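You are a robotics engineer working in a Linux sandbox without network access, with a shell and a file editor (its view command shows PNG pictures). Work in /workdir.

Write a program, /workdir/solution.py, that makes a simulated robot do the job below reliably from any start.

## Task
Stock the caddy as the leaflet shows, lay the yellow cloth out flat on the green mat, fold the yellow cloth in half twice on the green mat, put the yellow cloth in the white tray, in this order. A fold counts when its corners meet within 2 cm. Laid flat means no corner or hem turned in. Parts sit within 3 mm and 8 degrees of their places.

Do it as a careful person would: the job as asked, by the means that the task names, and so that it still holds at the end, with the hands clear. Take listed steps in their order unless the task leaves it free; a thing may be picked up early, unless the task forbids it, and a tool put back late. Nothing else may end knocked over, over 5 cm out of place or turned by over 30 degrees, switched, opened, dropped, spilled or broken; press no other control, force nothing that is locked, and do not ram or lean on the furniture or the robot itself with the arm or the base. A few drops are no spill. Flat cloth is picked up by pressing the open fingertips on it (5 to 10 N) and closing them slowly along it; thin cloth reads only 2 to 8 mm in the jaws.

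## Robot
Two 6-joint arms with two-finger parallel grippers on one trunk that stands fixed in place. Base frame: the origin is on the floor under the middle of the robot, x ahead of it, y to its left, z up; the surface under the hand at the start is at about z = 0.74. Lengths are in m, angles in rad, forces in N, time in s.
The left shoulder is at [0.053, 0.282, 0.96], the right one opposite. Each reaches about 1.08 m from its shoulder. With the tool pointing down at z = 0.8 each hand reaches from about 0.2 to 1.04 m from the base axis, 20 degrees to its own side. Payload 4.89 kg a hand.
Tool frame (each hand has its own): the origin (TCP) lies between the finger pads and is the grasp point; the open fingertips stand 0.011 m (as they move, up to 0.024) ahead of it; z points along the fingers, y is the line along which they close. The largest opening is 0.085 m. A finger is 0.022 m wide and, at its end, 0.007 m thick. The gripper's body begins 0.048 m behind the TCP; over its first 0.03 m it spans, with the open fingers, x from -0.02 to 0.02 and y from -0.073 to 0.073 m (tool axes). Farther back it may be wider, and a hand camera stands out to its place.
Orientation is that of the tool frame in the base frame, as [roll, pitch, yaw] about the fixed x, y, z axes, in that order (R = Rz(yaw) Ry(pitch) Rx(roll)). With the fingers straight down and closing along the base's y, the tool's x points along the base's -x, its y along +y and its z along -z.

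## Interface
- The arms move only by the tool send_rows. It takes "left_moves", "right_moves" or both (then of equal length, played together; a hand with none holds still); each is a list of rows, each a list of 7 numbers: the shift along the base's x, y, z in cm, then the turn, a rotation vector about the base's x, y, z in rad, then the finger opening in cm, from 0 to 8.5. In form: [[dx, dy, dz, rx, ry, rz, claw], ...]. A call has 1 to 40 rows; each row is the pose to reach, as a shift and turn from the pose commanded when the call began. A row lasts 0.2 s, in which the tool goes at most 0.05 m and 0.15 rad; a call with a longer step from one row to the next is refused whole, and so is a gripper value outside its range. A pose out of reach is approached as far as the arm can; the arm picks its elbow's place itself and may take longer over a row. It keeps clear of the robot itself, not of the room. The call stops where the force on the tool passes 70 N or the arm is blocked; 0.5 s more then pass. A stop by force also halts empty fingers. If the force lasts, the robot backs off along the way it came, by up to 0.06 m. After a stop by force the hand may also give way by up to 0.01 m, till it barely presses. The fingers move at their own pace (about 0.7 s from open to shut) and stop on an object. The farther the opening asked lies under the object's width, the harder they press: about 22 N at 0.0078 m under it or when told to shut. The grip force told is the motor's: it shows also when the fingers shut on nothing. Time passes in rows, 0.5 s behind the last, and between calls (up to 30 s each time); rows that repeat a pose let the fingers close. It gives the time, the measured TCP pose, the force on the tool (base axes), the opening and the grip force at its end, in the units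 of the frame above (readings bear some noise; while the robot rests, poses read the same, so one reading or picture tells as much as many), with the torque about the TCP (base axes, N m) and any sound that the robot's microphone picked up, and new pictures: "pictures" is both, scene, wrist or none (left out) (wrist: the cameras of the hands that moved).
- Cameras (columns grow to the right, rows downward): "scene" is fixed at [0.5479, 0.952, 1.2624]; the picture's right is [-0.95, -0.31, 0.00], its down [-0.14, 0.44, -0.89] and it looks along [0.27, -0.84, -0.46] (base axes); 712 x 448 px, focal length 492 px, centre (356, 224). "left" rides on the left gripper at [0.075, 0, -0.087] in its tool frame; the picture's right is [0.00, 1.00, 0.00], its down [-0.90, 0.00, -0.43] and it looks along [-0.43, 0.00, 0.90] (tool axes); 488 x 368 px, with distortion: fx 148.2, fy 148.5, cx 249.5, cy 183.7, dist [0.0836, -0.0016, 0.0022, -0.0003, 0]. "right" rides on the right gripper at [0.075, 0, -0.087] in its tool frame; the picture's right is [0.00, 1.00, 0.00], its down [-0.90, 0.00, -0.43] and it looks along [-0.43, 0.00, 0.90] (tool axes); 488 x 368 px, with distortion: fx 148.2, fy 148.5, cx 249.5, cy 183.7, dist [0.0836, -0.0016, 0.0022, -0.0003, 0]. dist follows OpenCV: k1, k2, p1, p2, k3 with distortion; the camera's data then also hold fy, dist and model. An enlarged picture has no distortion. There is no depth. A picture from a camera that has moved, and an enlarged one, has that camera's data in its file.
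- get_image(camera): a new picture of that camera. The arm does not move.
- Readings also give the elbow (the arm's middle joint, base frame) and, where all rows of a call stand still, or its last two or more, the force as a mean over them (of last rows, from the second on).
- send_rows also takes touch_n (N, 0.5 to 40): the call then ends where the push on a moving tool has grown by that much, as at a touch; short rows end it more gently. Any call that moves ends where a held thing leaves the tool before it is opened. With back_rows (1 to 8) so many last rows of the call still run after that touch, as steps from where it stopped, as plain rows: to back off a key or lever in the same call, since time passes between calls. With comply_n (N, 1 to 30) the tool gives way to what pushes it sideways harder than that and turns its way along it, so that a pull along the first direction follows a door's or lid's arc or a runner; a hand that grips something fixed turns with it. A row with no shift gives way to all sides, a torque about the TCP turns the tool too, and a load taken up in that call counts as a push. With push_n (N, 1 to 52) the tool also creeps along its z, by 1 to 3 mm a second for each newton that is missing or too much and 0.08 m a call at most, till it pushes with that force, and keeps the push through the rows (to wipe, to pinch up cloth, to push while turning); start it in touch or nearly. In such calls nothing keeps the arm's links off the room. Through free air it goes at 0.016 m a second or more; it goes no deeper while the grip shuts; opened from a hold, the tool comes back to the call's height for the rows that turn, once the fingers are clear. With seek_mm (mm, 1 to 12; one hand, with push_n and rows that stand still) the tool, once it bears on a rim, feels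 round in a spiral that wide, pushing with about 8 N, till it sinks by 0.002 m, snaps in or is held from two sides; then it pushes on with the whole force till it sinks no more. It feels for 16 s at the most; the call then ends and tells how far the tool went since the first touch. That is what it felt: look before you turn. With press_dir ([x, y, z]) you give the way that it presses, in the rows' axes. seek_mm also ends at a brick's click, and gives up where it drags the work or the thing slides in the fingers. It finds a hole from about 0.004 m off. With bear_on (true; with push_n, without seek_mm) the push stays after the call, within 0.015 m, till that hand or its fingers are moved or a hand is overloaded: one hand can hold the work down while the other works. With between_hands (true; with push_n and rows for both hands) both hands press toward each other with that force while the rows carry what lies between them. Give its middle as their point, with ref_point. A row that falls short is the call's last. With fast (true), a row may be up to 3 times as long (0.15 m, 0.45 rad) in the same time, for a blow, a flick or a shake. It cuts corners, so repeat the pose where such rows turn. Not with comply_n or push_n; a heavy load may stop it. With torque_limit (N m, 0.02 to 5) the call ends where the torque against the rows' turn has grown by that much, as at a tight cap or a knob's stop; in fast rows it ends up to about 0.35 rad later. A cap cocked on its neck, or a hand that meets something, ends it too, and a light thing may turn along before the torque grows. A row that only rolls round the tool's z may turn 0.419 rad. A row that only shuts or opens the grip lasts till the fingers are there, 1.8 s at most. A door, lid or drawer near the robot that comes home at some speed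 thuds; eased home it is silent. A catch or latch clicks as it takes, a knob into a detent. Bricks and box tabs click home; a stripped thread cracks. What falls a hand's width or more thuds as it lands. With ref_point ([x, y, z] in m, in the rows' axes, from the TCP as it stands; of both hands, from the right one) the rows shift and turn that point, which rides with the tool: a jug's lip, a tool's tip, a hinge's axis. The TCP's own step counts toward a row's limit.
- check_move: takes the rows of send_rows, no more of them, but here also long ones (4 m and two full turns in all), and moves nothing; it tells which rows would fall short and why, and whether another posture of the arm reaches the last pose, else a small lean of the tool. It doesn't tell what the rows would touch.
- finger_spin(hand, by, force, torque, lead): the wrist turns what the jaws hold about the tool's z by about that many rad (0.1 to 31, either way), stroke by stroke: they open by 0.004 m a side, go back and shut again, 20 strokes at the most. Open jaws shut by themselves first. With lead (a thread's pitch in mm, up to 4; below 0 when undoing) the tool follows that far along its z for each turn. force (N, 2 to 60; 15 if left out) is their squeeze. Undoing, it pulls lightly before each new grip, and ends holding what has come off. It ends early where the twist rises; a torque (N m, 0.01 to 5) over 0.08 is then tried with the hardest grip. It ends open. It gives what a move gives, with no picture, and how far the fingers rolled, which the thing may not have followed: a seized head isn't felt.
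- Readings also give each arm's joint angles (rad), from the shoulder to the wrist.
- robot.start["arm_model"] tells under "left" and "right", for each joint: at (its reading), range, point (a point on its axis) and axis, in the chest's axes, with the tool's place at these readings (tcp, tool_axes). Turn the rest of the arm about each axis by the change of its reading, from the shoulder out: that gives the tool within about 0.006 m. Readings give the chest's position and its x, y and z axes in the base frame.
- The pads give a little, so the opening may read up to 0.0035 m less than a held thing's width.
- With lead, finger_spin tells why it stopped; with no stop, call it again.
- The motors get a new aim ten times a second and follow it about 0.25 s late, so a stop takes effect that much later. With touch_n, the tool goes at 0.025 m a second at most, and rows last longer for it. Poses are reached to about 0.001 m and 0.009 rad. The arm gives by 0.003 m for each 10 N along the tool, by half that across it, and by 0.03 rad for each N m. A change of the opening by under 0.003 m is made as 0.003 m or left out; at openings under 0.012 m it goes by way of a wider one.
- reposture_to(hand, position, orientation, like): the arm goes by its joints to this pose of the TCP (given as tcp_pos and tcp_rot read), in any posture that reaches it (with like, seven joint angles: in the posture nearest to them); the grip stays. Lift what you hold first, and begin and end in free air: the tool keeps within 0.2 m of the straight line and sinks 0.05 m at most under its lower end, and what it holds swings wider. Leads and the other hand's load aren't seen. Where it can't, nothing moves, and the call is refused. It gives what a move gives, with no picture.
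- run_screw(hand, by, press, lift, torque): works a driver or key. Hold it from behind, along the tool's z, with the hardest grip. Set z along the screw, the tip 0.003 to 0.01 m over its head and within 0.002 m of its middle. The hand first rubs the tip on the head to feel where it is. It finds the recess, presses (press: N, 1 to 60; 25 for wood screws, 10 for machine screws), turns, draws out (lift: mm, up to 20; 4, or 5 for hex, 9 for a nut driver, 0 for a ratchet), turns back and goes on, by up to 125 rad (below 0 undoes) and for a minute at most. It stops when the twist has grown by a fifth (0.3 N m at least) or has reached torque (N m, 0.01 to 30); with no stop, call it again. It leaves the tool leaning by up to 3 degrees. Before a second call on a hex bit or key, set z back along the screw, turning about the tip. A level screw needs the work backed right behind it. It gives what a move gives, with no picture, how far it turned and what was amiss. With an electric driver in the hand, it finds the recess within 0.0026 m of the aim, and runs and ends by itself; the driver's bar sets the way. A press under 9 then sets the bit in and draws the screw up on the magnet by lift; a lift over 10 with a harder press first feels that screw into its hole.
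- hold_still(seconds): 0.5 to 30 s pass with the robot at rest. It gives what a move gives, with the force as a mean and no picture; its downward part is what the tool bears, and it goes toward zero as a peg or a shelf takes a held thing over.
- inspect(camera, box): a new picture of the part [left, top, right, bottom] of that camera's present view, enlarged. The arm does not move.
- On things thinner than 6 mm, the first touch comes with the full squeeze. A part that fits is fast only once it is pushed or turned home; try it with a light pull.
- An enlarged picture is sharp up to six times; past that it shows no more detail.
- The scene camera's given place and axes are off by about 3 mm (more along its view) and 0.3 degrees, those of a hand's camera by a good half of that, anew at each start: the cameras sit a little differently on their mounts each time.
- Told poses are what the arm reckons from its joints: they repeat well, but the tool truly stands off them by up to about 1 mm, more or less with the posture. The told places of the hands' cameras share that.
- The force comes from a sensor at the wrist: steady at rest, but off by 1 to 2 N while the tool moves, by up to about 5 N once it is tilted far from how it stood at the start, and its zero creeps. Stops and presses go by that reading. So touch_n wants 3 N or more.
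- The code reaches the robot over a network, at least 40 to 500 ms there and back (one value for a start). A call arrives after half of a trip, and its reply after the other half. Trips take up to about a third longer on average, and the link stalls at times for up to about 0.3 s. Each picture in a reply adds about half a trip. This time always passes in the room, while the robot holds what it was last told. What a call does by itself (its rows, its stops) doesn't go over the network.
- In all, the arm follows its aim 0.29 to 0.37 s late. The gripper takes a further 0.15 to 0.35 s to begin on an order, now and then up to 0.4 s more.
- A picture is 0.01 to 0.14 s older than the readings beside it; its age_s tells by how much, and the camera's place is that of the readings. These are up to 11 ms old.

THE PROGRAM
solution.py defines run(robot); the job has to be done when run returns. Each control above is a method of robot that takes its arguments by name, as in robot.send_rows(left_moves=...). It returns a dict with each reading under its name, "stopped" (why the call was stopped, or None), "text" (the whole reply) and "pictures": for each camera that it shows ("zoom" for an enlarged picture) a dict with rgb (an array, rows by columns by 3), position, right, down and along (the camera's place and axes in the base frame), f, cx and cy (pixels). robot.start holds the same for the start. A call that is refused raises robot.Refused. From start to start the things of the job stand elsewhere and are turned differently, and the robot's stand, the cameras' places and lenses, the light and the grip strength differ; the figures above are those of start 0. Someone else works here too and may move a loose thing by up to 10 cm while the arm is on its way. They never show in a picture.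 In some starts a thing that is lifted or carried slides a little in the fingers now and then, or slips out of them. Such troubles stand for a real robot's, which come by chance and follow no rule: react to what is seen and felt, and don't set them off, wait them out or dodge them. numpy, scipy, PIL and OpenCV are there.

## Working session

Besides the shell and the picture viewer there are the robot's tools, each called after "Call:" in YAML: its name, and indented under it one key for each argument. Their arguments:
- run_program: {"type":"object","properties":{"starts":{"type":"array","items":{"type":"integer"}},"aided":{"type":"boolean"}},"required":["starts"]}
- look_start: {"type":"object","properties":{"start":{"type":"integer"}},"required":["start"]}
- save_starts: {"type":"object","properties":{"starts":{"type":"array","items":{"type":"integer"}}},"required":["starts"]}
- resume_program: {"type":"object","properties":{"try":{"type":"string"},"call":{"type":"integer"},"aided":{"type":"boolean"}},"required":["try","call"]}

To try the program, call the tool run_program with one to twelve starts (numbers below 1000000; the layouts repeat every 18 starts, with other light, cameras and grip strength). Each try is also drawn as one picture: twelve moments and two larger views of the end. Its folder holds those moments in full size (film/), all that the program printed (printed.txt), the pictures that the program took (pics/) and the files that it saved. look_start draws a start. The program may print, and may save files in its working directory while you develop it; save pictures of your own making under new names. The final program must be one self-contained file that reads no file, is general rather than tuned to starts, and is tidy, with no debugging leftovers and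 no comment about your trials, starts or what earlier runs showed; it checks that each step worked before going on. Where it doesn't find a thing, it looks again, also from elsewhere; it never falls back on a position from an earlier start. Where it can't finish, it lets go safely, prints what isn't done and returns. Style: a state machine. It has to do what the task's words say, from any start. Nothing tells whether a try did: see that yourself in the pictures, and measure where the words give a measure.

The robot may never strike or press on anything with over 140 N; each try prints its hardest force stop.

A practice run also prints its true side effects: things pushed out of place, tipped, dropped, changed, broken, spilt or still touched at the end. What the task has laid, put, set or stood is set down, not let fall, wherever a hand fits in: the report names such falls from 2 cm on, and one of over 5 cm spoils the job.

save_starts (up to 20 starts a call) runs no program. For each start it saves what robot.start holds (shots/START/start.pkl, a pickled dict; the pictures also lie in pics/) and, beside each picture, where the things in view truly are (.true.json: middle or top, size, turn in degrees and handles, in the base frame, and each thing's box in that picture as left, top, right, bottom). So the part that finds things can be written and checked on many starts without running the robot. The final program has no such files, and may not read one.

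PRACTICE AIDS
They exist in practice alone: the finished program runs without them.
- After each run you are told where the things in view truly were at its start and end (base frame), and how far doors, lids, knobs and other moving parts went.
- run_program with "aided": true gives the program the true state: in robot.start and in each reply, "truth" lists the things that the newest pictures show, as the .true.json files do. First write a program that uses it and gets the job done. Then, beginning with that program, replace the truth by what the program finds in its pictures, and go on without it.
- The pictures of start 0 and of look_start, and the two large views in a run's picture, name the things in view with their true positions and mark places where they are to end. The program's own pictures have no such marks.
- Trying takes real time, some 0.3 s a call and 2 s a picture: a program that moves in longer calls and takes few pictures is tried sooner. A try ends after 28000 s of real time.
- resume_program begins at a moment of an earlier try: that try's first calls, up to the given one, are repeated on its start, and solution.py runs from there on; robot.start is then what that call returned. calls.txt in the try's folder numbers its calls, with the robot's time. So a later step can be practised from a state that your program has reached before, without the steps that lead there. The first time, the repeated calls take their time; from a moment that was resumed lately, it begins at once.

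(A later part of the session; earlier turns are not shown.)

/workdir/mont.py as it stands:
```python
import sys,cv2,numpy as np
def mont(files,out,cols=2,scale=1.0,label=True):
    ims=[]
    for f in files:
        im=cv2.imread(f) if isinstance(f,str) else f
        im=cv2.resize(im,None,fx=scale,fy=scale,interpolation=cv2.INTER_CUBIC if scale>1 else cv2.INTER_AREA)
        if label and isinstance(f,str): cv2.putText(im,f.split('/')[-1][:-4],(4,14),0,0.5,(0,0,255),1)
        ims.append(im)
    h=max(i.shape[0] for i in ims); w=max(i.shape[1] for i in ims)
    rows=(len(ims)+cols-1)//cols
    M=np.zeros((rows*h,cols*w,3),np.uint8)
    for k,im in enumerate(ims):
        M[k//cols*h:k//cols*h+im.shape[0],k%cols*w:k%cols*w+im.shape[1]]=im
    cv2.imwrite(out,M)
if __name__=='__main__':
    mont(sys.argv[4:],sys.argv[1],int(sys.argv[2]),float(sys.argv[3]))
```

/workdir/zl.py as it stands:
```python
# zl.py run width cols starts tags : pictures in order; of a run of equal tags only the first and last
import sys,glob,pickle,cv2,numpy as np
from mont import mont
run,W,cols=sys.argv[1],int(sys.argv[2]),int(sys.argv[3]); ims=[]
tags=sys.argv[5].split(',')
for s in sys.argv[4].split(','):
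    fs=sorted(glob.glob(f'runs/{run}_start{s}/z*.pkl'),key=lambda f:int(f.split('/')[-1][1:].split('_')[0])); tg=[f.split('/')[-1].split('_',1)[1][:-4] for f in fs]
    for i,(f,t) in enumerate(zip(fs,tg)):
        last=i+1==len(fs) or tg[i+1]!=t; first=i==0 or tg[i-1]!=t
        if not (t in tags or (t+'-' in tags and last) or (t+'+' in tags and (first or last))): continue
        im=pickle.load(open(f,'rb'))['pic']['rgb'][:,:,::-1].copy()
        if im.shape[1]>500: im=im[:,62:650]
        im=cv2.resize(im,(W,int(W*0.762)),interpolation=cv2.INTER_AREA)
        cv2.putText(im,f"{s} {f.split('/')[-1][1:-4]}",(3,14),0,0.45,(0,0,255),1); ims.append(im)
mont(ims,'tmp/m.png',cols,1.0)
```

Call:
run_program:
  starts: [18,19,20,21,22,23,24,25,26,27,28,29]
  aided: true

```text
start 18: the program ran to its end; ended at 447 s after 250 calls; force stops 0; side effects: none; picture: runs/044_start18/film.png
truly, at the start (base frame, m): air blower middle [0.714, 0.305, 0.802], turned -87.0 degrees; acetone dropper middle [0.736, 0.206, 0.785], turned 82.0 degrees; alcohol dropper middle [0.827, 0.185, 0.785], turned 103.0 degrees; swab tube middle [0.786, 0.275, 0.787], turned 131.0 degrees; inspection loupe middle [0.674, 0.237, 0.763], turned -80.0 degrees; lens tissue pack middle [0.709, 0.521, 0.771], turned 114.0 degrees; finger cot tub middle [0.777, 0.381, 0.765], turned -3.0 degrees; lens brush middle [0.696, 0.436, 0.786], turned -100.0 degrees; yellow cloth middle [0.731, -0.386, 0.759], its own corners [[0.697, -0.3, 0.741], [0.743, -0.351, 0.741], [0.735, -0.356, 0.778], [0.627, -0.472, 0.741]], 29% lying open; green mat top [0.82, -0.02, 0.742], turned -90.0 degrees; white tray top [0.999, -0.338, 0.744], turned -70.0 degrees
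truly, at the end (base frame, m): air blower middle [0.921, 0.426, 0.81], turned -87.0 degrees; acetone dropper middle [0.921, 0.355, 0.793], turned 83.0 degrees; alcohol dropper middle [0.921, 0.299, 0.793], turned -81.0 degrees; swab tube middle [0.786, 0.275, 0.787], turned 131.0 degrees; inspection loupe middle [0.674, 0.237, 0.763], turned -80.0 degrees; lens tissue pack middle [0.709, 0.521, 0.771], turned 114.0 degrees; finger cot tub middle [0.777, 0.381, 0.765], turned -3.0 degrees; lens brush middle [0.696, 0.436, 0.786], turned -100.0 degrees; yellow cloth middle [0.731, -0.386, 0.759], its own corners [[0.697, -0.3, 0.741], [0.743, -0.351, 0.741], [0.735, -0.356, 0.778], [0.627, -0.472, 0.741]], 29% lying open; green mat top [0.82, -0.02, 0.742], turned -90.0 degrees; white tray top [0.999, -0.338, 0.744], turned -70.0 degrees; cleaning caddy middle [0.89, 0.34, 0.754], turned -90.0 degrees; leaflet middle [1.128, 0.355, 0.873], turned -88.0 degrees
truly, parts that move: brown mailer right inner wall turns from 90 (shut) to 0 (open) degrees: -0 at the start, -0 to -0 on the way, -0 at the end; brown mailer right outer wall turns from 90 (shut) to 0 (open) degrees: -0 at the start, -0 to -0 on the way, -0 at the end; brown mailer right wall top turns from 90 (shut) to 0 (open) degrees: -0 at the start, -0 to -0 on the way, -0 at the end
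put: stopped in row 5 (left hand): the held thing left the tool; the commanded pose is now the measured one
locate: the swab tube isn't where it was
locate: the swab tube isn't where it was
locate: the swab tube isn't where it was
locate: the swab tube isn't where it was
Not done: stocking the swab tube, stocking the inspection loupe, stocking the lens tissue pack, stocking the finger cot tub, stocking the lens brush, laying the cloth out flat, folding it twice, putting it in the tray

start 19: the program ran to its end; ended at 1362 s after 882 calls; force stops 0; side effects: none; picture: runs/044_start19/film.png
truly, at the start (base frame, m): air blower middle [0.829, 0.534, 0.802], turned 78.0 degrees; acetone dropper middle [0.76, 0.582, 0.785], turned 126.0 degrees; alcohol dropper middle [0.748, 0.435, 0.785], turned -114.0 degrees; swab tube middle [0.816, 0.217, 0.787], turned 15.0 degrees; inspection loupe middle [0.782, 0.289, 0.763], turned -80.0 degrees; lens tissue pack middle [0.706, 0.213, 0.771], turned -151.0 degrees; finger cot tub middle [0.784, 0.362, 0.765], turned 28.0 degrees; lens brush middle [0.805, 0.416, 0.786], turned -81.0 degrees; yellow cloth middle [0.774, -0.375, 0.757], its own corners [[0.737, -0.29, 0.75], [0.803, -0.334, 0.741], [0.824, -0.336, 0.752], [0.682, -0.425, 0.741]], 24% lying open; green mat top [0.87, -0.02, 0.742], turned -90.0 degrees; white tray top [1.061, -0.327, 0.744], turned -83.0 degrees; cleaning caddy middle [0.94, 0.34, 0.754], turned -90.0 degrees
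truly, at the end (base frame, m): air blower middle [0.972, 0.425, 0.81], turned 78.0 degrees; acetone dropper middle [0.971, 0.354, 0.793], turned 169.0 degrees; alcohol dropper middle [0.971, 0.298, 0.793], turned -71.0 degrees; swab tube middle [0.972, 0.245, 0.795], turned 16.0 degrees; inspection loupe middle [0.906, 0.431, 0.771], turned -54.0 degrees; lens tissue pack middle [0.906, 0.358, 0.779], turned -90.0 degrees; finger cot tub middle [0.906, 0.287, 0.773], turned 71.0 degrees; lens brush middle [0.907, 0.239, 0.794], turned -29.0 degrees; yellow cloth middle [0.862, -0.017, 0.744], its own corners [[1.008, 0.135, 0.744], [1.008, -0.163, 0.743], [0.712, -0.161, 0.743], [0.712, 0.118, 0.743]], 95% lying open; green mat top [0.87, -0.02, 0.742], turned -90.0 degrees; white tray top [1.061, -0.327, 0.744], turned -83.0 degrees
truly, parts that move: brown mailer right inner wall turns from 90 (shut) to 0 (open) degrees: -0 at the start, -0 to -0 on the way, -0 at the end; brown mailer right wall top turns from 90 (shut) to 0 (open) degrees: -0 at the start, -0 to -0 on the way, -0 at the end; brown mailer right back ear turns from 90 (shut) to 0 (open) degrees: 0 at the start, 0 to 0 on the way, 0 at the end; brown mailer right outer wall turns from 90 (shut) to 0 (open) degrees: -0 at the start, -0 to -0 on the way, -0 at the end
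fold_twice: the cloth doesn't lie as it should
fold_twice: the cloth doesn't lie as it should
first_corner: no corner trails open
first_corner: the left hand fell short
check_flat: the cloth doesn't lie as it should
Not done: laying the cloth out flat, folding it twice, putting it in the tray

start 20: the program ran to its end; ended at 977 s after 591 calls; force stops 0; side effects: none; picture: runs/044_start20/film.png
truly, at the start (base frame, m): air blower middle [0.675, 0.298, 0.802], turned 11.0 degrees; acetone dropper middle [0.912, 0.545, 0.785], turned -122.0 degrees; alcohol dropper middle [0.726, 0.484, 0.785], turned 168.0 degrees; swab tube middle [0.782, 0.422, 0.787], turned -135.0 degrees; inspection loupe middle [0.601, 0.021, 0.763], turned 76.0 degrees; lens tissue pack middle [0.716, 0.566, 0.771], turned 134.0 degrees; finger cot tub middle [0.784, 0.277, 0.765], turned -65.0 degrees; lens brush middle [0.658, 0.426, 0.786], turned -96.0 degrees; yellow cloth middle [0.73, -0.333, 0.757], its own corners [[0.696, -0.244, 0.741], [0.782, -0.28, 0.742], [0.783, -0.289, 0.746], [0.622, -0.39, 0.741]], 26% lying open; green mat top [0.82, -0.02, 0.742], turned -90.0 degrees; white tray top [1.053, -0.322, 0.744], turned -55.0 degrees; cleaning caddy middle [0.89, 0.34, 0.754], turned -90.0 degrees
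truly, at the end (base frame, m): air blower middle [0.923, 0.427, 0.81], turned 25.0 degrees; acetone dropper middle [0.921, 0.356, 0.793], turned -122.0 degrees; alcohol dropper middle [0.923, 0.3, 0.793], turned 173.0 degrees; swab tube middle [0.922, 0.245, 0.795], turned -135.0 degrees; inspection loupe middle [0.856, 0.432, 0.771], turned 102.0 degrees; lens tissue pack middle [0.857, 0.359, 0.779], turned 90.0 degrees; finger cot tub middle [0.856, 0.289, 0.773], turned -66.0 degrees; lens brush middle [0.856, 0.24, 0.794], turned -41.0 degrees; yellow cloth middle [0.853, -0.088, 0.752], its own corners [[0.951, -0.073, 0.757], [0.798, 0.0, 0.743], [0.692, -0.015, 0.752], [0.784, -0.078, 0.748]], 30% lying open; green mat top [0.82, -0.02, 0.742], turned -90.0 degrees; white tray top [1.053, -0.322, 0.744], turned -55.0 degrees; cleaning caddy middle [0.89, 0.341, 0.754], turned -90.0 degrees
truly, parts that move: brown mailer right inner wall turns from 90 (shut) to 0 (open) degrees: -0 at the start, -0 to -0 on the way, -0 at the end; brown mailer right lid wing turns from 90 (shut) to 0 (open) degrees: 0 at the start, 0 to 0 on the way, 0 at the end; brown mailer right wall top turns from 90 (shut) to 0 (open) degrees: -0 at the start, -0 to -0 on the way, -0 at the end; brown mailer right outer wall turns from 90 (shut) to 0 (open) degrees: -0 at the start, -0 to -0 on the way, -0 at the end
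second_corner: the second corner doesn't trail open
first_corner: no corner trails open
pick_up: stopped in row 2 (right hand): the held thing left the tool; the commanded pose is now the measured one
first_corner: no corner trails open
first_corner: no corner trails open
Not done: laying the cloth out flat, folding it twice, putting it in the tray

start 21: the program ran to its end; ended at 1311 s after 713 calls; force stops 0; side effects: none; picture: runs/044_start21/film.png
truly, at the start (base frame, m): air blower middle [0.745, 0.204, 0.802], turned 85.0 degrees; acetone dropper middle [0.623, 0.156, 0.785], turned 19.0 degrees; alcohol dropper middle [0.877, 0.483, 0.785], turned -155.0 degrees; swab tube middle [0.637, 0.403, 0.787], turned 43.0 degrees; inspection loupe middle [0.798, 0.128, 0.764], turned 34.0 degrees; lens tissue pack middle [0.653, 0.484, 0.771], turned -76.0 degrees; finger cot tub middle [0.77, 0.273, 0.765], turned 15.0 degrees; lens brush middle [0.636, 0.274, 0.786], turned -95.0 degrees; yellow cloth middle [0.739, -0.445, 0.758], its own corners [[0.695, -0.36, 0.744], [0.763, -0.383, 0.742], [0.787, -0.411, 0.759], [0.634, -0.516, 0.741]], 30% lying open; green mat top [0.82, -0.07, 0.742], turned -90.0 degrees; white tray top [1.005, -0.379, 0.744], turned -88.0 degrees; white tray middle [1.005, -0.379, 0.752], turned -88.0 degrees
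truly, at the end (base frame, m): air blower middle [0.922, 0.376, 0.81], turned 85.0 degrees; acetone dropper middle [0.921, 0.305, 0.793], turned 18.0 degrees; alcohol dropper middle [0.921, 0.248, 0.793], turned -154.0 degrees; swab tube middle [0.921, 0.193, 0.795], turned 42.0 degrees; inspection loupe middle [0.856, 0.383, 0.771], turned 60.0 degrees; lens tissue pack middle [0.855, 0.308, 0.779], turned -90.0 degrees; finger cot tub middle [0.855, 0.238, 0.773], turned 15.0 degrees; lens brush middle [0.855, 0.191, 0.794], turned -43.0 degrees; yellow cloth middle [0.723, -0.049, 0.743], its own corners [[0.575, 0.02, 0.733], [0.866, 0.017, 0.751], [0.873, 0.019, 0.745], [0.592, 0.015, 0.727]], 53% lying open; green mat top [0.82, -0.07, 0.742], turned -90.0 degrees; white tray top [1.005, -0.379, 0.744], turned -88.0 degrees; cleaning caddy middle [0.89, 0.29, 0.754], turned -90.0 degrees
truly, parts that move: brown mailer right inner wall turns from 90 (shut) to 0 (open) degrees: -0 at the start, -0 to -0 on the way, -0 at the end; brown mailer right wall top turns from 90 (shut) to 0 (open) degrees: -0 at the start, -0 to -0 on the way, -0 at the end; brown mailer right outer wall turns from 90 (shut) to 0 (open) degrees: -0 at the start, -0 to -0 on the way, -0 at the end; brown mailer right front ear turns from 90 (shut) to 0 (open) degrees: -0 at the start, -0 to -0 on the way, -0 at the end
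first_corner: the left hand fell short
first_corner: the left hand fell short
first_corner: the cloth hangs bunched
check_flat: the cloth doesn't lie as it should
fold_twice: the cloth doesn't lie as it should
Not done: laying the cloth out flat, folding it twice, putting it in the tray

start 22: the program ran to its end; ended at 1622 s after 1054 calls; force stops 0; side effects: none; picture: runs/044_start22/film.png
truly, at the start (base frame, m): air blower middle [0.719, 0.278, 0.802], turned -97.0 degrees; acetone dropper middle [0.621, 0.379, 0.785], turned -100.0 degrees; alcohol dropper middle [0.65, 0.483, 0.785], turned 34.0 degrees; swab tube middle [0.785, 0.213, 0.787], turned 52.0 degrees; inspection loupe middle [0.705, 0.195, 0.763], turned -122.0 degrees; lens tissue pack middle [0.751, 0.44, 0.771], turned -11.0 degrees; finger cot tub middle [0.765, 0.13, 0.765], turned -42.0 degrees; lens brush middle [0.629, 0.302, 0.786], turned -92.0 degrees; yellow cloth middle [0.708, -0.403, 0.758], its own corners [[0.668, -0.313, 0.741], [0.75, -0.349, 0.743], [0.763, -0.375, 0.75], [0.599, -0.436, 0.741]], 27% lying open; green mat top [0.82, -0.07, 0.742], turned -90.0 degrees; white tray top [1.015, -0.374, 0.744], turned -79.0 degrees; cleaning caddy middle [0.89, 0.29, 0.754], turned -90.0 degrees
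truly, at the end (base frame, m): air blower middle [0.921, 0.375, 0.81], turned -97.0 degrees; acetone dropper middle [0.921, 0.306, 0.793], turned -101.0 degrees; alcohol dropper middle [0.921, 0.249, 0.793], turned 33.0 degrees; swab tube middle [0.921, 0.195, 0.795], turned 52.0 degrees; inspection loupe middle [0.856, 0.382, 0.771], turned -96.0 degrees; lens tissue pack middle [0.857, 0.309, 0.779], turned -90.0 degrees; finger cot tub middle [0.856, 0.239, 0.773], turned -41.0 degrees; lens brush middle [0.856, 0.189, 0.794], turned -41.0 degrees; yellow cloth middle [0.722, -0.048, 0.743], its own corners [[0.584, 0.035, 0.738], [0.579, 0.005, 0.721], [0.862, 0.018, 0.746], [0.877, 0.02, 0.743]], 53% lying open; green mat top [0.82, -0.07, 0.742], turned -90.0 degrees; white tray top [1.015, -0.374, 0.744], turned -79.0 degrees; cleaning caddy middle [0.89, 0.29, 0.754], turned -90.0 degrees
truly, parts that move: brown mailer right inner wall turns from 90 (shut) to 0 (open) degrees: -0 at the start, -0 to -0 on the way, -0 at the end; brown mailer right wall top turns from 90 (shut) to 0 (open) degrees: -0 at the start, -0 to -0 on the way, -0 at the end; brown mailer right outer wall turns from 90 (shut) to 0 (open) degrees: -0 at the start, -0 to -0 on the way, -0 at the end
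fold_twice: the cloth doesn't lie as it should
fold_twice: the cloth doesn't lie as it should
first_corner: no corner trails open
fold_twice: the cloth doesn't lie as it should
fold_twice: the cloth doesn't lie as it should
Not done: laying the cloth out flat, folding it twice, putting it in the tray

start 23: the program ran to its end; ended at 1593 s after 1132 calls; force stops 0; side effects: none; picture: runs/044_start23/film.png
truly, at the start (base frame, m): air blower middle [0.781, 0.209, 0.802], turned -16.0 degrees; acetone dropper middle [0.707, 0.46, 0.785], turned -130.0 degrees; alcohol dropper middle [0.695, 0.191, 0.785], turned 140.0 degrees; swab tube middle [0.823, 0.289, 0.787], turned 0.0 degrees; inspection loupe middle [0.771, 0.308, 0.763], turned -100.0 degrees; lens tissue pack middle [0.785, 0.409, 0.771], turned 47.0 degrees; finger cot tub middle [0.786, 0.14, 0.765], turned -67.0 degrees; lens brush middle [0.689, 0.284, 0.786], turned -109.0 degrees; yellow cloth middle [0.771, -0.395, 0.758], its own corners [[0.725, -0.301, 0.741], [0.796, -0.323, 0.744], [0.807, -0.346, 0.767], [0.696, -0.52, 0.741]], 31% lying open; green mat top [0.87, -0.07, 0.742], turned -90.0 degrees; white tray top [1.092, -0.367, 0.744], turned -68.0 degrees
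truly, at the end (base frame, m): air blower middle [0.971, 0.377, 0.81], turned -16.0 degrees; acetone dropper middle [0.972, 0.307, 0.793], turned -87.0 degrees; alcohol dropper middle [0.97, 0.249, 0.793], turned 179.0 degrees; swab tube middle [0.97, 0.194, 0.795], turned -8.0 degrees; inspection loupe middle [0.905, 0.383, 0.771], turned -75.0 degrees; lens tissue pack middle [0.904, 0.309, 0.779], turned 90.0 degrees; finger cot tub middle [0.905, 0.239, 0.773], turned -14.0 degrees; lens brush middle [0.905, 0.191, 0.794], turned -58.0 degrees; yellow cloth middle [0.872, -0.077, 0.744], its own corners [[1.015, -0.228, 0.743], [1.014, 0.057, 0.743], [0.727, 0.072, 0.745], [0.722, -0.221, 0.743]], 100% lying open; green mat top [0.87, -0.07, 0.742], turned -90.0 degrees; white tray top [1.092, -0.367, 0.744], turned -68.0 degrees
truly, parts that move: brown mailer right inner wall turns from 90 (shut) to 0 (open) degrees: -0 at the start, -0 to -0 on the way, -0 at the end; brown mailer right wall top turns from 90 (shut) to 0 (open) degrees: -0 at the start, -0 to -0 on the way, -0 at the end; brown mailer right front ear turns from 90 (shut) to 0 (open) degrees: -0 at the start, -0 to -0 on the way, -0 at the end; brown mailer right lid wing turns from 90 (shut) to 0 (open) degrees: 0 at the start, 0 to 0 on the way, 0 at the end
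fold_twice: the cloth doesn't lie as it should
check_flat: the cloth doesn't lie as it should
fold_twice: the cloth doesn't lie as it should
check_flat: the cloth doesn't lie as it should
check_flat: a corner is turned in
Not done: laying the cloth out flat, folding it twice, putting it in the tray

start 24: the program ran to its end; ended at 1401 s after 824 calls; force stops 0; side effects: none; picture: runs/044_start24/film.png
truly, at the start (base frame, m): air blower middle [0.932, 0.526, 0.802], turned -87.0 degrees; acetone dropper middle [0.836, 0.424, 0.785], turned 69.0 degrees; alcohol dropper middle [0.761, 0.556, 0.785], turned -146.0 degrees; swab tube middle [0.687, 0.313, 0.787], turned -136.0 degrees; inspection loupe middle [0.747, 0.28, 0.763], turned 89.0 degrees; lens tissue pack middle [0.83, 0.284, 0.771], turned -103.0 degrees; finger cot tub middle [0.745, 0.198, 0.765], turned -87.0 degrees; lens brush middle [0.691, 0.266, 0.786], turned -101.0 degrees; yellow cloth middle [0.766, -0.376, 0.757], its own corners [[0.73, -0.285, 0.746], [0.806, -0.333, 0.743], [0.811, -0.349, 0.77], [0.663, -0.429, 0.741]], 30% lying open; green mat top [0.87, -0.02, 0.742], turned -90.0 degrees; white tray top [1.028, -0.371, 0.744], turned -73.0 degrees
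truly, at the end (base frame, m): air blower middle [0.972, 0.424, 0.81], turned -79.0 degrees; acetone dropper middle [0.972, 0.354, 0.793], turned 113.0 degrees; alcohol dropper middle [0.973, 0.298, 0.793], turned -101.0 degrees; swab tube middle [0.972, 0.244, 0.795], turned -136.0 degrees; inspection loupe middle [0.906, 0.43, 0.771], turned 114.0 degrees; lens tissue pack middle [0.907, 0.357, 0.779], turned -89.0 degrees; finger cot tub middle [0.907, 0.286, 0.773], turned -36.0 degrees; lens brush middle [0.907, 0.238, 0.794], turned -50.0 degrees; yellow cloth middle [0.77, -0.001, 0.743], its own corners [[0.919, 0.07, 0.743], [0.625, 0.067, 0.733], [0.622, 0.065, 0.742], [0.916, 0.069, 0.748]], 52% lying open; green mat top [0.87, -0.02, 0.742], turned -90.0 degrees; white tray top [1.028, -0.371, 0.744], turned -73.0 degrees
truly, parts that move: brown mailer right inner wall turns from 90 (shut) to 0 (open) degrees: -0 at the start, -0 to -0 on the way, -0 at the end; brown mailer right lid wing turns from 90 (shut) to 0 (open) degrees: 0 at the start, 0 to 0 on the way, 0 at the end; brown mailer right wall top turns from 90 (shut) to 0 (open) degrees: -0 at the start, -0 to -0 on the way, -0 at the end; brown mailer right outer wall turns from 90 (shut) to 0 (open) degrees: -0 at the start, -0 to -0 on the way, -0 at the end; brown mailer right back ear turns from 90 (shut) to 0 (open) degrees: 0 at the start, 0 to 0 on the way, 0 at the end
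fold_twice: the cloth doesn't lie as it should
first_corner: the cloth hangs bunched
pick_up: the pinch raised no ridge
fold_twice: the cloth doesn't lie as it should
fold_twice: the cloth doesn't lie as it should
Not done: laying the cloth out flat, folding it twice, putting it in the tray

start 25: the program ran to its end; ended at 1426 s after 845 calls; force stops 0; side effects: none; picture: runs/044_start25/film.png
truly, at the start (base frame, m): air blower middle [0.815, 0.31, 0.802], turned -40.0 degrees; acetone dropper middle [0.798, 0.562, 0.785], turned 101.0 degrees; alcohol dropper middle [0.81, 0.221, 0.785], turned -75.0 degrees; swab tube middle [0.708, 0.237, 0.787], turned 93.0 degrees; inspection loupe middle [0.735, 0.331, 0.763], turned 83.0 degrees; lens tissue pack middle [0.808, 0.402, 0.771], turned 130.0 degrees; finger cot tub middle [0.704, 0.493, 0.765], turned 166.0 degrees; lens brush middle [0.803, 0.462, 0.786], turned -96.0 degrees; yellow cloth middle [0.773, -0.378, 0.759], its own corners [[0.745, -0.283, 0.741], [0.819, -0.326, 0.743], [0.809, -0.346, 0.771], [0.672, -0.433, 0.741]], 25% lying open; green mat top [0.87, -0.02, 0.742], turned -90.0 degrees; white tray top [1.007, -0.346, 0.744], turned -83.0 degrees; cleaning caddy middle [0.94, 0.34, 0.754], turned -90.0 degrees
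truly, at the end (base frame, m): air blower middle [0.971, 0.425, 0.81], turned -39.0 degrees; acetone dropper middle [0.972, 0.355, 0.793], turned 143.0 degrees; alcohol dropper middle [0.971, 0.296, 0.793], turned -32.0 degrees; swab tube middle [0.972, 0.243, 0.795], turned 93.0 degrees; inspection loupe middle [0.905, 0.431, 0.771], turned 108.0 degrees; lens tissue pack middle [0.907, 0.358, 0.779], turned 90.0 degrees; finger cot tub middle [0.906, 0.288, 0.773], turned 167.0 degrees; lens brush middle [0.906, 0.239, 0.794], turned -42.0 degrees; yellow cloth middle [0.941, -0.092, 0.754], its own corners [[0.976, -0.042, 0.743], [0.889, -0.135, 0.765], [0.798, -0.093, 0.743], [0.859, -0.021, 0.746]], 31% lying open; green mat top [0.87, -0.02, 0.742], turned -90.0 degrees; white tray top [1.007, -0.346, 0.744], turned -83.0 degrees
truly, parts that move: brown mailer right inner wall turns from 90 (shut) to 0 (open) degrees: -0 at the start, -0 to -0 on the way, -0 at the end; brown mailer right wall top turns from 90 (shut) to 0 (open) degrees: -0 at the start, -0 to -0 on the way, -0 at the end; brown mailer right back ear turns from 90 (shut) to 0 (open) degrees: 0 at the start, 0 to 0 on the way, 0 at the end; brown mailer right outer wall turns from 90 (shut) to 0 (open) degrees: -0 at the start, -0 to -0 on the way, -0 at the end
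check_flat: a corner is turned in
fold_twice: the cloth doesn't lie as it should
fold_twice: the cloth doesn't lie as it should
first_corner: stopped in row 5 (right hand): the held thing left the tool; the commanded pose is now the measured one
first_corner: no corner trails open
Not done: laying the cloth out flat, folding it twice, putting it in the tray

start 26: the program ran to its end; ended at 1739 s after 945 calls; force stops 0; side effects: none; picture: runs/044_start26/film.png
truly, at the start (base frame, m): air blower middle [0.771, 0.219, 0.802], turned -117.0 degrees; acetone dropper middle [0.771, 0.43, 0.785], turned -159.0 degrees; alcohol dropper middle [0.758, 0.141, 0.785], turned -93.0 degrees; swab tube middle [0.733, 0.493, 0.787], turned -97.0 degrees; inspection loupe middle [0.654, 0.203, 0.763], turned -70.0 degrees; lens tissue pack middle [0.618, 0.311, 0.771], turned 104.0 degrees; finger cot tub middle [0.683, 0.374, 0.765], turned -55.0 degrees; lens brush middle [0.764, 0.288, 0.786], turned -69.0 degrees; yellow cloth middle [0.733, -0.369, 0.759], its own corners [[0.694, -0.279, 0.741], [0.772, -0.318, 0.742], [0.783, -0.343, 0.754], [0.63, -0.43, 0.741]], 28% lying open; green mat top [0.82, -0.07, 0.742], turned -90.0 degrees; white tray top [0.958, -0.396, 0.744], turned -89.0 degrees; cleaning caddy middle [0.89, 0.29, 0.754], turned -90.0 degrees
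truly, at the end (base frame, m): air blower middle [0.921, 0.376, 0.81], turned -117.0 degrees; acetone dropper middle [0.921, 0.306, 0.793], turned -160.0 degrees; alcohol dropper middle [0.921, 0.249, 0.793], turned -93.0 degrees; swab tube middle [0.921, 0.195, 0.795], turned -97.0 degrees; inspection loupe middle [0.856, 0.383, 0.771], turned -44.0 degrees; lens tissue pack middle [0.856, 0.309, 0.779], turned 90.0 degrees; finger cot tub middle [0.856, 0.239, 0.773], turned -63.0 degrees; lens brush middle [0.855, 0.191, 0.794], turned -17.0 degrees; yellow cloth middle [0.877, -0.122, 0.75], its own corners [[1.002, -0.2, 0.766], [0.746, -0.08, 0.746], [0.779, -0.007, 0.744], [0.913, -0.142, 0.743]], 29% lying open; green mat top [0.82, -0.07, 0.742], turned -90.0 degrees; white tray top [0.958, -0.396, 0.744], turned -89.0 degrees; cleaning caddy middle [0.89, 0.29, 0.754], turned -90.0 degrees
truly, parts that move: brown mailer right inner wall turns from 90 (shut) to 0 (open) degrees: -0 at the start, -0 to -0 on the way, -0 at the end; brown mailer right wall top turns from 90 (shut) to 0 (open) degrees: -0 at the start, -0 to -0 on the way, -0 at the end; brown mailer right outer wall turns from 90 (shut) to 0 (open) degrees: -0 at the start, -0 to -0 on the way, -0 at the end
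fold_twice: the cloth doesn't lie as it should
second_corner: the second corner doesn't trail open
fold_twice: the cloth doesn't lie as it should
first_corner: the cloth hangs bunched
first_corner: no corner trails open
Not done: laying the cloth out flat, folding it twice, putting it in the tray

start 27: the program ran to its end; ended at 1563 s after 989 calls; force stops 0; side effects: none; picture: runs/044_start27/film.png
truly, at the start (base frame, m): air blower middle [0.709, 0.272, 0.802], turned 57.0 degrees; acetone dropper middle [0.805, 0.45, 0.785], turned -109.0 degrees; alcohol dropper middle [0.752, 0.354, 0.785], turned 64.0 degrees; swab tube middle [0.7, 0.594, 0.787], turned 168.0 degrees; inspection loupe middle [0.832, 0.269, 0.763], turned 149.0 degrees; lens tissue pack middle [0.827, 0.598, 0.771], turned 101.0 degrees; finger cot tub middle [0.727, 0.415, 0.765], turned 109.0 degrees; lens brush middle [0.819, 0.521, 0.786], turned -87.0 degrees; yellow cloth middle [0.787, -0.271, 0.758], its own corners [[0.751, -0.176, 0.741], [0.821, -0.203, 0.743], [0.835, -0.226, 0.755], [0.692, -0.365, 0.741]], 26% lying open; green mat top [0.87, 0.03, 0.742], turned -90.0 degrees; white tray top [1.056, -0.307, 0.744], turned -88.0 degrees; cleaning caddy middle [0.94, 0.39, 0.754], turned -90.0 degrees
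truly, at the end (base frame, m): air blower middle [0.972, 0.476, 0.81], turned 57.0 degrees; acetone dropper middle [0.971, 0.405, 0.793], turned -74.0 degrees; alcohol dropper middle [0.971, 0.348, 0.793], turned 107.0 degrees; swab tube middle [0.971, 0.294, 0.795], turned -149.0 degrees; inspection loupe middle [0.906, 0.481, 0.771], turned 175.0 degrees; lens tissue pack middle [0.906, 0.409, 0.779], turned 90.0 degrees; finger cot tub middle [0.906, 0.339, 0.773], turned 108.0 degrees; lens brush middle [0.905, 0.29, 0.794], turned -35.0 degrees; yellow cloth middle [0.86, 0.037, 0.745], its own corners [[0.711, -0.112, 0.743], [0.712, 0.17, 0.749], [1.003, 0.185, 0.743], [1.0, -0.083, 0.754]], 94% lying open; green mat top [0.87, 0.03, 0.742], turned -90.0 degrees; white tray top [1.056, -0.307, 0.744], turned -88.0 degrees
truly, parts that move: brown mailer right inner wall turns from 90 (shut) to 0 (open) degrees: -0 at the start, -0 to -0 on the way, -0 at the end; brown mailer right lid wing turns from 90 (shut) to 0 (open) degrees: 0 at the start, 0 to 0 on the way, 0 at the end; brown mailer right wall top turns from 90 (shut) to 0 (open) degrees: -0 at the start, -0 to -0 on the way, -0 at the end; brown mailer right outer wall turns from 90 (shut) to 0 (open) degrees: -0 at the start, -0 to -0 on the way, -0 at the end; brown mailer right back ear turns from 90 (shut) to 0 (open) degrees: 0 at the start, 0 to 0 on the way, 0 at the end
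put: stopped in row 7 (left hand): the held thing left the tool; the commanded pose is now the measured one
check_flat: the cloth doesn't lie as it should
fold_twice: the cloth doesn't lie as it should
fold_twice: the cloth doesn't lie as it should
first_corner: no corner trails open
check_flat: the cloth doesn't lie as it should
Not done: laying the cloth out flat, folding it twice, putting it in the tray

start 28: the program ran to its end; ended at 1345 s after 722 calls; force stops 0; side effects: none; picture: runs/044_start28/film.png
truly, at the start (base frame, m): air blower middle [0.734, 0.259, 0.802], turned 102.0 degrees; acetone dropper middle [0.725, 0.153, 0.785], turned 93.0 degrees; alcohol dropper middle [0.834, 0.199, 0.785], turned -170.0 degrees; swab tube middle [0.687, 0.407, 0.787], turned 177.0 degrees; inspection loupe middle [0.82, 0.273, 0.763], turned -50.0 degrees; lens tissue pack middle [0.787, 0.384, 0.771], turned 70.0 degrees; finger cot tub middle [0.778, 0.156, 0.765], turned -6.0 degrees; lens brush middle [0.678, 0.325, 0.786], turned -95.0 degrees; yellow cloth middle [0.754, -0.436, 0.761], its own corners [[0.717, -0.351, 0.748], [0.794, -0.381, 0.741], [0.807, -0.393, 0.754], [0.671, -0.487, 0.741]], 24% lying open; green mat top [0.87, -0.07, 0.742], turned -90.0 degrees; white tray top [0.981, -0.402, 0.744], turned -92.0 degrees; cleaning caddy middle [0.94, 0.29, 0.754], turned -90.0 degrees
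truly, at the end (base frame, m): air blower middle [0.969, 0.378, 0.81], turned 102.0 degrees; acetone dropper middle [0.969, 0.306, 0.793], turned 136.0 degrees; alcohol dropper middle [0.97, 0.249, 0.793], turned -127.0 degrees; swab tube middle [0.97, 0.197, 0.795], turned 178.0 degrees; inspection loupe middle [0.903, 0.382, 0.771], turned -19.0 degrees; lens tissue pack middle [0.905, 0.31, 0.779], turned 91.0 degrees; finger cot tub middle [0.905, 0.238, 0.773], turned 46.0 degrees; lens brush middle [0.905, 0.192, 0.794], turned -43.0 degrees; yellow cloth middle [0.934, -0.131, 0.752], its own corners [[0.833, -0.03, 0.743], [0.883, -0.13, 0.743], [0.934, -0.137, 0.756], [0.798, -0.101, 0.743]], 39% lying open; green mat top [0.87, -0.07, 0.742], turned -90.0 degrees; white tray top [0.981, -0.402, 0.744], turned -92.0 degrees
truly, parts that move: brown mailer right inner wall turns from 90 (shut) to 0 (open) degrees: -0 at the start, -0 to -0 on the way, -0 at the end; brown mailer right wall top turns from 90 (shut) to 0 (open) degrees: -0 at the start, -0 to -0 on the way, -0 at the end
first_corner: the cloth hangs bunched
third_corner: the third corner doesn't trail open
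fold_twice: the cloth doesn't lie as it should
fold_twice: the cloth doesn't lie as it should
first_corner: no corner trails open
Not done: laying the cloth out flat, folding it twice, putting it in the tray

start 29: the program ran to its end; ended at 1195 s after 789 calls; force stops 0; side effects: none; picture: runs/044_start29/film.png
truly, at the start (base frame, m): air blower middle [0.764, 0.437, 0.802], turned 108.0 degrees; acetone dropper middle [0.629, 0.471, 0.785], turned 69.0 degrees; alcohol dropper middle [0.787, 0.182, 0.785], turned 60.0 degrees; swab tube middle [0.779, 0.236, 0.787], turned -88.0 degrees; inspection loupe middle [0.695, 0.23, 0.763], turned -20.0 degrees; lens tissue pack middle [0.693, 0.56, 0.771], turned 158.0 degrees; finger cot tub middle [0.676, 0.358, 0.765], turned 23.0 degrees; lens brush middle [0.747, 0.302, 0.786], turned -121.0 degrees; yellow cloth middle [0.703, -0.34, 0.759], its own corners [[0.666, -0.254, 0.741], [0.743, -0.28, 0.744], [0.758, -0.297, 0.752], [0.592, -0.385, 0.741]], 25% lying open; green mat top [0.82, -0.02, 0.742], turned -90.0 degrees; white tray top [0.976, -0.361, 0.744], turned -105.0 degrees; white tray middle [0.976, -0.361, 0.752], turned -105.0 degrees
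truly, at the end (base frame, m): air blower middle [0.921, 0.426, 0.81], turned 108.0 degrees; acetone dropper middle [0.921, 0.356, 0.793], turned 73.0 degrees; alcohol dropper middle [0.921, 0.299, 0.793], turned 61.0 degrees; swab tube middle [0.922, 0.243, 0.795], turned -89.0 degrees; inspection loupe middle [0.855, 0.432, 0.771], turned 6.0 degrees; lens tissue pack middle [0.856, 0.359, 0.779], turned 90.0 degrees; finger cot tub middle [0.856, 0.289, 0.773], turned 75.0 degrees; lens brush middle [0.856, 0.239, 0.794], turned -69.0 degrees; yellow cloth middle [0.785, -0.075, 0.748], its own corners [[0.604, -0.005, 0.743], [0.722, -0.04, 0.743], [0.97, -0.154, 0.776], [0.773, 0.036, 0.745]], 43% lying open; green mat top [0.82, -0.02, 0.742], turned -90.0 degrees; white tray top [0.976, -0.361, 0.744], turned -105.0 degrees; cleaning caddy middle [0.89, 0.34, 0.754], turned -90.0 degrees
truly, parts that move: brown mailer right inner wall turns from 90 (shut) to 0 (open) degrees: -0 at the start, -0 to -0 on the way, -0 at the end; brown mailer right wall top turns from 90 (shut) to 0 (open) degrees: -0 at the start, -0 to -0 on the way, -0 at the end; brown mailer right back ear turns from 90 (shut) to 0 (open) degrees: 0 at the start, 0 to 0 on the way, 0 at the end; brown mailer right outer wall turns from 90 (shut) to 0 (open) degrees: -0 at the start, -0 to -0 on the way, -0 at the end
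fold_twice: the cloth doesn't lie as it should
check_flat: the cloth lies partly off the mat
second_corner: the second corner doesn't trail open
pick_up: the pinch raised no ridge
third_corner: the third corner doesn't trail open
Not done: laying the cloth out flat, folding it twice, putting it in the tray
```

```bash
cd /workdir; for s in 19 21 22 23 24 25 26 27 28 29; do echo "== $s"; grep -E "^(RES|SHEET)" runs/044_start$s/log.txt | sed -E 's/\[\[.*\]\]//; s/Sheet\(\[[^]]*\]//' | paste - - | cut -c1-170; done
```

```text
== 19
RES flat [293, 294, 297, 298, 416, 420]  1.0 0.75	SHEET  L[295. 294. 297. 294.] a[90, 92, 95, 89] g[5.3 2.5 4.9 1.7] r0.6)
RES fold1 [2, 9, 291, 291, 297, 297]  0.52 0.77	SHEET  L[138. 244. 151. 244.] a[80, 88, 90, 87] g[3.4 2.4 1.7 3.6] r1.5)
RES flat [290, 293, 296, 297, 415, 417]  1.0 0.75	SHEET  L[295. 287. 294. 297.] a[91, 93, 85, 90] g[3.5 4.  2.5 0.5] r0.6)
RES fold1 [19, 36, 277, 295, 296, 313]  0.53 0.756	SHEET  L[147. 249. 149. 242.] a[88, 92, 84, 85] g[0.5 2.6 0.1 0.5] r1.1)
RES flat [279, 296, 296, 298, 408, 419]  0.95 0.758	SHEET  L[298. 275. 295. 276.] a[101, 92, 95, 91] g[2.6 2.5 4.9 2.1] r7.3)
== 21
RES flat [286, 290, 293, 298, 412, 414]  0.97 0.756	SHEET  L[295. 279. 294. 300.] a[89, 96, 81, 93] g[2.8 4.8 3.5 3.5] r0.6)
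RES flat [287, 291, 292, 293, 405, 417]  0.98 0.753	SHEET  L[294. 291. 293. 295.] a[92, 80, 93, 84] g[2.2 0.3 5.2 1. ] r0.8)
RES fold1 [9, 19, 275, 282, 292, 298]  0.53 0.751	SHEET  L[148. 263. 147. 264.] a[86, 89, 98, 93] g[0.6 2.6 3.7 0.9] r0.6)
== 22
RES flat [290, 296, 297, 297, 416, 418]  1.0 0.749	SHEET  L[294. 291. 292. 296.] a[88, 90, 91, 89] g[2.7 2.2 4.3 0.6] r0.7)
RES fold1 [5, 6, 289, 294, 295, 300]  0.49 0.771	SHEET  L[153. 253. 131. 261.] a[81, 90, 96, 82] g[5.1 2.1 2.7 0.4] r2.3)
RES flat [291, 294, 295, 297, 413, 420]  0.99 0.747	SHEET  L[292. 293. 294. 295.] a[87, 92, 96, 87] g[2.6 3.3 6.  0.6] r0.7)
RES fold1 [4, 10, 286, 289, 295, 298]  0.52 0.748	SHEET  L[146. 258. 149. 264.] a[88, 88, 96, 90] g[0.7 2.3 3.3 0.7] r0.6)
RES flat [287, 295, 297, 298, 414, 418]  0.99 0.751	SHEET  L[294. 284. 296. 299.] a[88, 89, 90, 90] g[2.  1.  5.8 1.3] r0.6)
RES fold1 [16, 36, 274, 290, 293, 309]  0.53 0.755	SHEET  L[146. 270. 152. 265.] a[88, 94, 91, 86] g[0.6 2.6 2.6 0.3] r1.5)
RES flat [287, 290, 293, 293, 410, 412]  0.98 0.755	SHEET  L[293. 281. 293. 300.] a[98, 91, 93, 90] g[5.8 1.5 1.4 2.6] r0.7)
RES fold1 [15, 35, 279, 284, 293, 299]  0.53 0.756	SHEET  L[146. 269. 152. 263.] a[89, 94, 90, 85] g[0.9 3.8 2.7 0.3] r1.8)
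== 23
RES flat [285, 291, 297, 298, 409, 419]  0.99 0.751	SHEET  L[295. 286. 296. 297.] a[93, 78, 78, 93] g[2.3 0.3 5.9 0.8] r0.9)
RES fold1 [22, 44, 249, 270, 290, 311]  0.5 0.757	SHEET  L[144. 223. 151. 221.] a[86, 97, 94, 82] g[0.7 2.8 7.8 0.4] r3.4)
RES flat [284, 286, 287, 291, 389, 422]  0.98 0.76	SHEET  L[295. 277. 293. 300.] a[109, 89, 104, 89] g[7.9 3.3 2.5 3.4] r1.0)
RES flat [288, 293, 294, 296, 412, 417]  0.99 0.75	SHEET  L[293. 287. 292. 297.] a[89, 96, 88, 93] g[1.9 5.6 2.7 2.5] r0.7)
RES fold1 [10, 15, 277, 285, 292, 300]  0.5 0.76	SHEET  L[152. 228. 128. 224.] a[90, 93, 89, 85] g[0.5 7.  0.3 0.6] r1.7)
RES flat [277, 284, 293, 294, 399, 412]  0.97 0.756	SHEET  L[286. 286. 291. 297.] a[84, 88, 90, 118] g[0.7 1.1 6.8 6.8] r4.4)
RES flat [284, 292, 293, 294, 403, 419]  0.99 0.756	SHEET  L[293. 297. 295. 297.] a[86, 113, 84, 95] g[ 2.4 11.   0.3  5. ] r0.8)
RES wiped [285, 287, 293, 293, 403, 416]  1.0 0.755	SHEET  L[298. 299. 294. 295.] a[88, 120, 88, 92] g[ 1.8 12.1  0.8  4.1] r0.5)
== 24
RES flat [291, 296, 296, 296, 415, 420]  1.0 0.749	SHEET  L[294. 292. 297. 294.] a[93, 94, 103, 83] g[1.6 3.8 8.3 1.6] r0.7)
RES wiped [295, 296, 296, 298, 419, 420]  1.0 0.746	SHEET  L[294. 294. 298. 293.] a[93, 94, 91, 85] g[1.6 4.  4.8 2. ] r0.7)
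RES fold1 [3, 5, 288, 291, 293, 296]  0.51 0.749	SHEET  L[147. 241. 148. 244.] a[86, 88, 94, 87] g[1.5 1.8 2.7 0.3] r0.4)
RES flat [290, 292, 295, 297, 412, 418]  0.99 0.753	SHEET  L[294. 288. 295. 297.] a[85, 97, 81, 91] g[1.5 2.6 0.9 2.3] r0.6)
RES fold1 [8, 19, 284, 289, 290, 295]  0.5 0.757	SHEET  L[147. 237. 147. 244.] a[94, 90, 92, 84] g[4.7 3.2 2.6 0.6] r0.9)
RES flat [291, 295, 296, 296, 414, 419]  1.0 0.752	SHEET  L[294. 292. 294. 295.] a[93, 85, 92, 82] g[2.1 1.2 3.8 2.1] r1.2)
RES fold1 [6, 10, 291, 294, 294, 297]  0.52 0.749	SHEET  L[148. 240. 147. 243.] a[85, 90, 93, 87] g[0.6 1.6 1.7 0.3] r0.5)
== 25
RES flat [286, 293, 297, 299, 410, 421]  1.0 0.751	SHEET  L[297. 286. 296. 295.] a[92, 90, 93, 86] g[2.2 2.7 7.7 1. ] r1.1)
RES wiped [285, 287, 296, 297, 405, 419]  1.0 0.753	SHEET  L[295. 295. 296. 294.] a[92, 90, 122, 88] g[ 2.3  2.  10.4  0.6] r0.6)
RES flat [285, 294, 295, 299, 413, 416]  1.0 0.754	SHEET  L[296. 285. 293. 299.] a[89, 91, 95, 94] g[2.5 3.9 3.  2.6] r0.7)
RES fold1 [18, 38, 275, 283, 293, 301]  0.53 0.756	SHEET  L[146. 248. 149. 241.] a[90, 95, 89, 83] g[0.5 3.1 2.  0.8] r1.2)
RES flat [285, 291, 295, 296, 410, 416]  0.99 0.751	SHEET  L[290. 288. 296. 297.] a[89, 87, 107, 91] g[2.2 3.  8.3 1.6] r0.6)
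RES wiped [290, 294, 295, 296, 415, 416]  0.99 0.749	SHEET  L[291. 289. 296. 297.] a[88, 87, 93, 92] g[2.  3.2 4.4 1.4] r0.7)
RES fold1 [6, 9, 286, 291, 294, 299]  0.51 0.753	SHEET  L[150. 241. 146. 238.] a[84, 90, 90, 90] g[0.9 6.  1.7 0.2] r0.6)
== 26
RES flat [294, 296, 297, 297, 419, 419]  1.0 0.747	SHEET  L[295. 292. 296. 294.] a[95, 95, 94, 86] g[1.2 4.  5.2 1.2] r0.6)
RES fold1 [2, 4, 293, 294, 296, 297]  0.51 0.748	SHEET  L[146. 262. 148. 264.] a[88, 89, 93, 87] g[0.6 1.7 2.7 0.3] r0.5)
RES flat [290, 291, 292, 297, 412, 415]  0.99 0.754	SHEET  L[293. 289. 294. 299.] a[91, 90, 87, 93] g[2.  1.6 2.5 1.2] r0.7)
RES fold1 [12, 29, 283, 294, 295, 306]  0.53 0.756	SHEET  L[147. 269. 153. 260.] a[88, 96, 98, 83] g[2.2 4.5 5.2 0.9] r1.3)
== 27
RES flat [273, 284, 296, 297, 393, 420]  0.98 0.757	SHEET  L[296. 276. 298. 296.] a[96, 90, 131, 85] g[2.4 2.2 6.2 0.9] r1.5)
RES flat [280, 284, 294, 297, 400, 417]  0.99 0.752	SHEET  L[297. 292. 296. 291.] a[86, 98, 101, 120] g[3.  1.7 4.9 7.6] r1.0)
RES wiped [286, 292, 294, 297, 410, 417]  0.99 0.754	SHEET  L[297. 292. 296. 291.] a[86, 98, 100, 88] g[2.9 2.  4.8 1.3] r1.0)
RES fold1 [2, 10, 290, 290, 296, 296]  0.51 0.749	SHEET  L[146. 262. 149. 265.] a[85, 88, 92, 89] g[0.5 1.9 2.8 0.5] r0.5)
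RES flat [282, 284, 284, 285, 389, 414]  1.0 0.752	SHEET  L[293. 297. 294. 294.] a[99, 99, 120, 91] g[6.3 7.1 8.8 0.9] r0.9)
RES wiped [284, 285, 289, 295, 400, 416]  1.0 0.752	SHEET  L[293. 297. 294. 295.] a[107, 93, 91, 92] g[6.2 5.  1.5 1.2] r0.9)
RES fold1 [14, 19, 275, 284, 288, 298]  0.53 0.754	SHEET  L[148. 267. 147. 267.] a[87, 106, 95, 90] g[0.7 6.  2.9 1.4] r0.5)
RES flat [268, 282, 291, 291, 383, 417]  0.94 0.768	SHEET  L[283. 275. 302. 286.] a[73, 96, 98, 89] g[11.6  7.7  0.6  7.9] r4.2)
== 28
RES flat [290, 296, 297, 298, 417, 419]  1.0 0.754	SHEET  L[294. 294. 296. 300.] a[90, 89, 93, 90] g[4.4 2.6 3.5 1.7] r0.7)
RES fold1 [3, 12, 291, 293, 295, 297]  0.52 0.757	SHEET  L[146. 215. 148. 219.] a[85, 92, 92, 88] g[0.7 2.2 0.8 0. ] r0.5)
RES flat [287, 293, 294, 295, 410, 418]  1.0 0.75	SHEET  L[295. 289. 299. 296.] a[83, 93, 98, 88] g[1.1 4.  7.5 1.6] r0.8)
RES wiped [288, 294, 294, 295, 411, 418]  1.0 0.75	SHEET  L[295. 290. 299. 297.] a[82, 92, 95, 86] g[1.  3.6 6.3 1.5] r0.8)
RES fold1 [10, 14, 281, 287, 293, 300]  0.53 0.756	SHEET  L[148. 219. 149. 218.] a[83, 98, 91, 87] g[0.7 6.7 1.8 1.3] r0.4)
== 29
RES flat [285, 294, 295, 295, 406, 420]  1.0 0.76	SHEET  L[297. 292. 298. 295.] a[98, 89, 94, 88] g[6.3 1.7 5.4 0.6] r0.5)
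RES fold1 [5, 24, 280, 285, 295, 300]  0.52 0.76	SHEET  L[147. 281. 147. 280.] a[87, 87, 92, 88] g[0.2 1.5 3.4 0.5] r0.5)
RES flat [276, 287, 294, 294, 396, 418]  0.99 0.758	SHEET  L[291. 292. 297. 291.] a[93, 90, 126, 88] g[ 0.2  3.8 12.8  2.8] r0.9)
RES wiped [262, 276, 295, 296, 384, 412]  0.98 0.753	SHEET  L[292. 290. 289. 294.] a[92, 95, 112, 92] g[ 2.   5.8 16.   0.9] r0.8)
```

```bash
cd /workdir
python3 zl.py 044 300 6 23,29,19,22,25,26 flat,fold1
```

```text
(no output)
```

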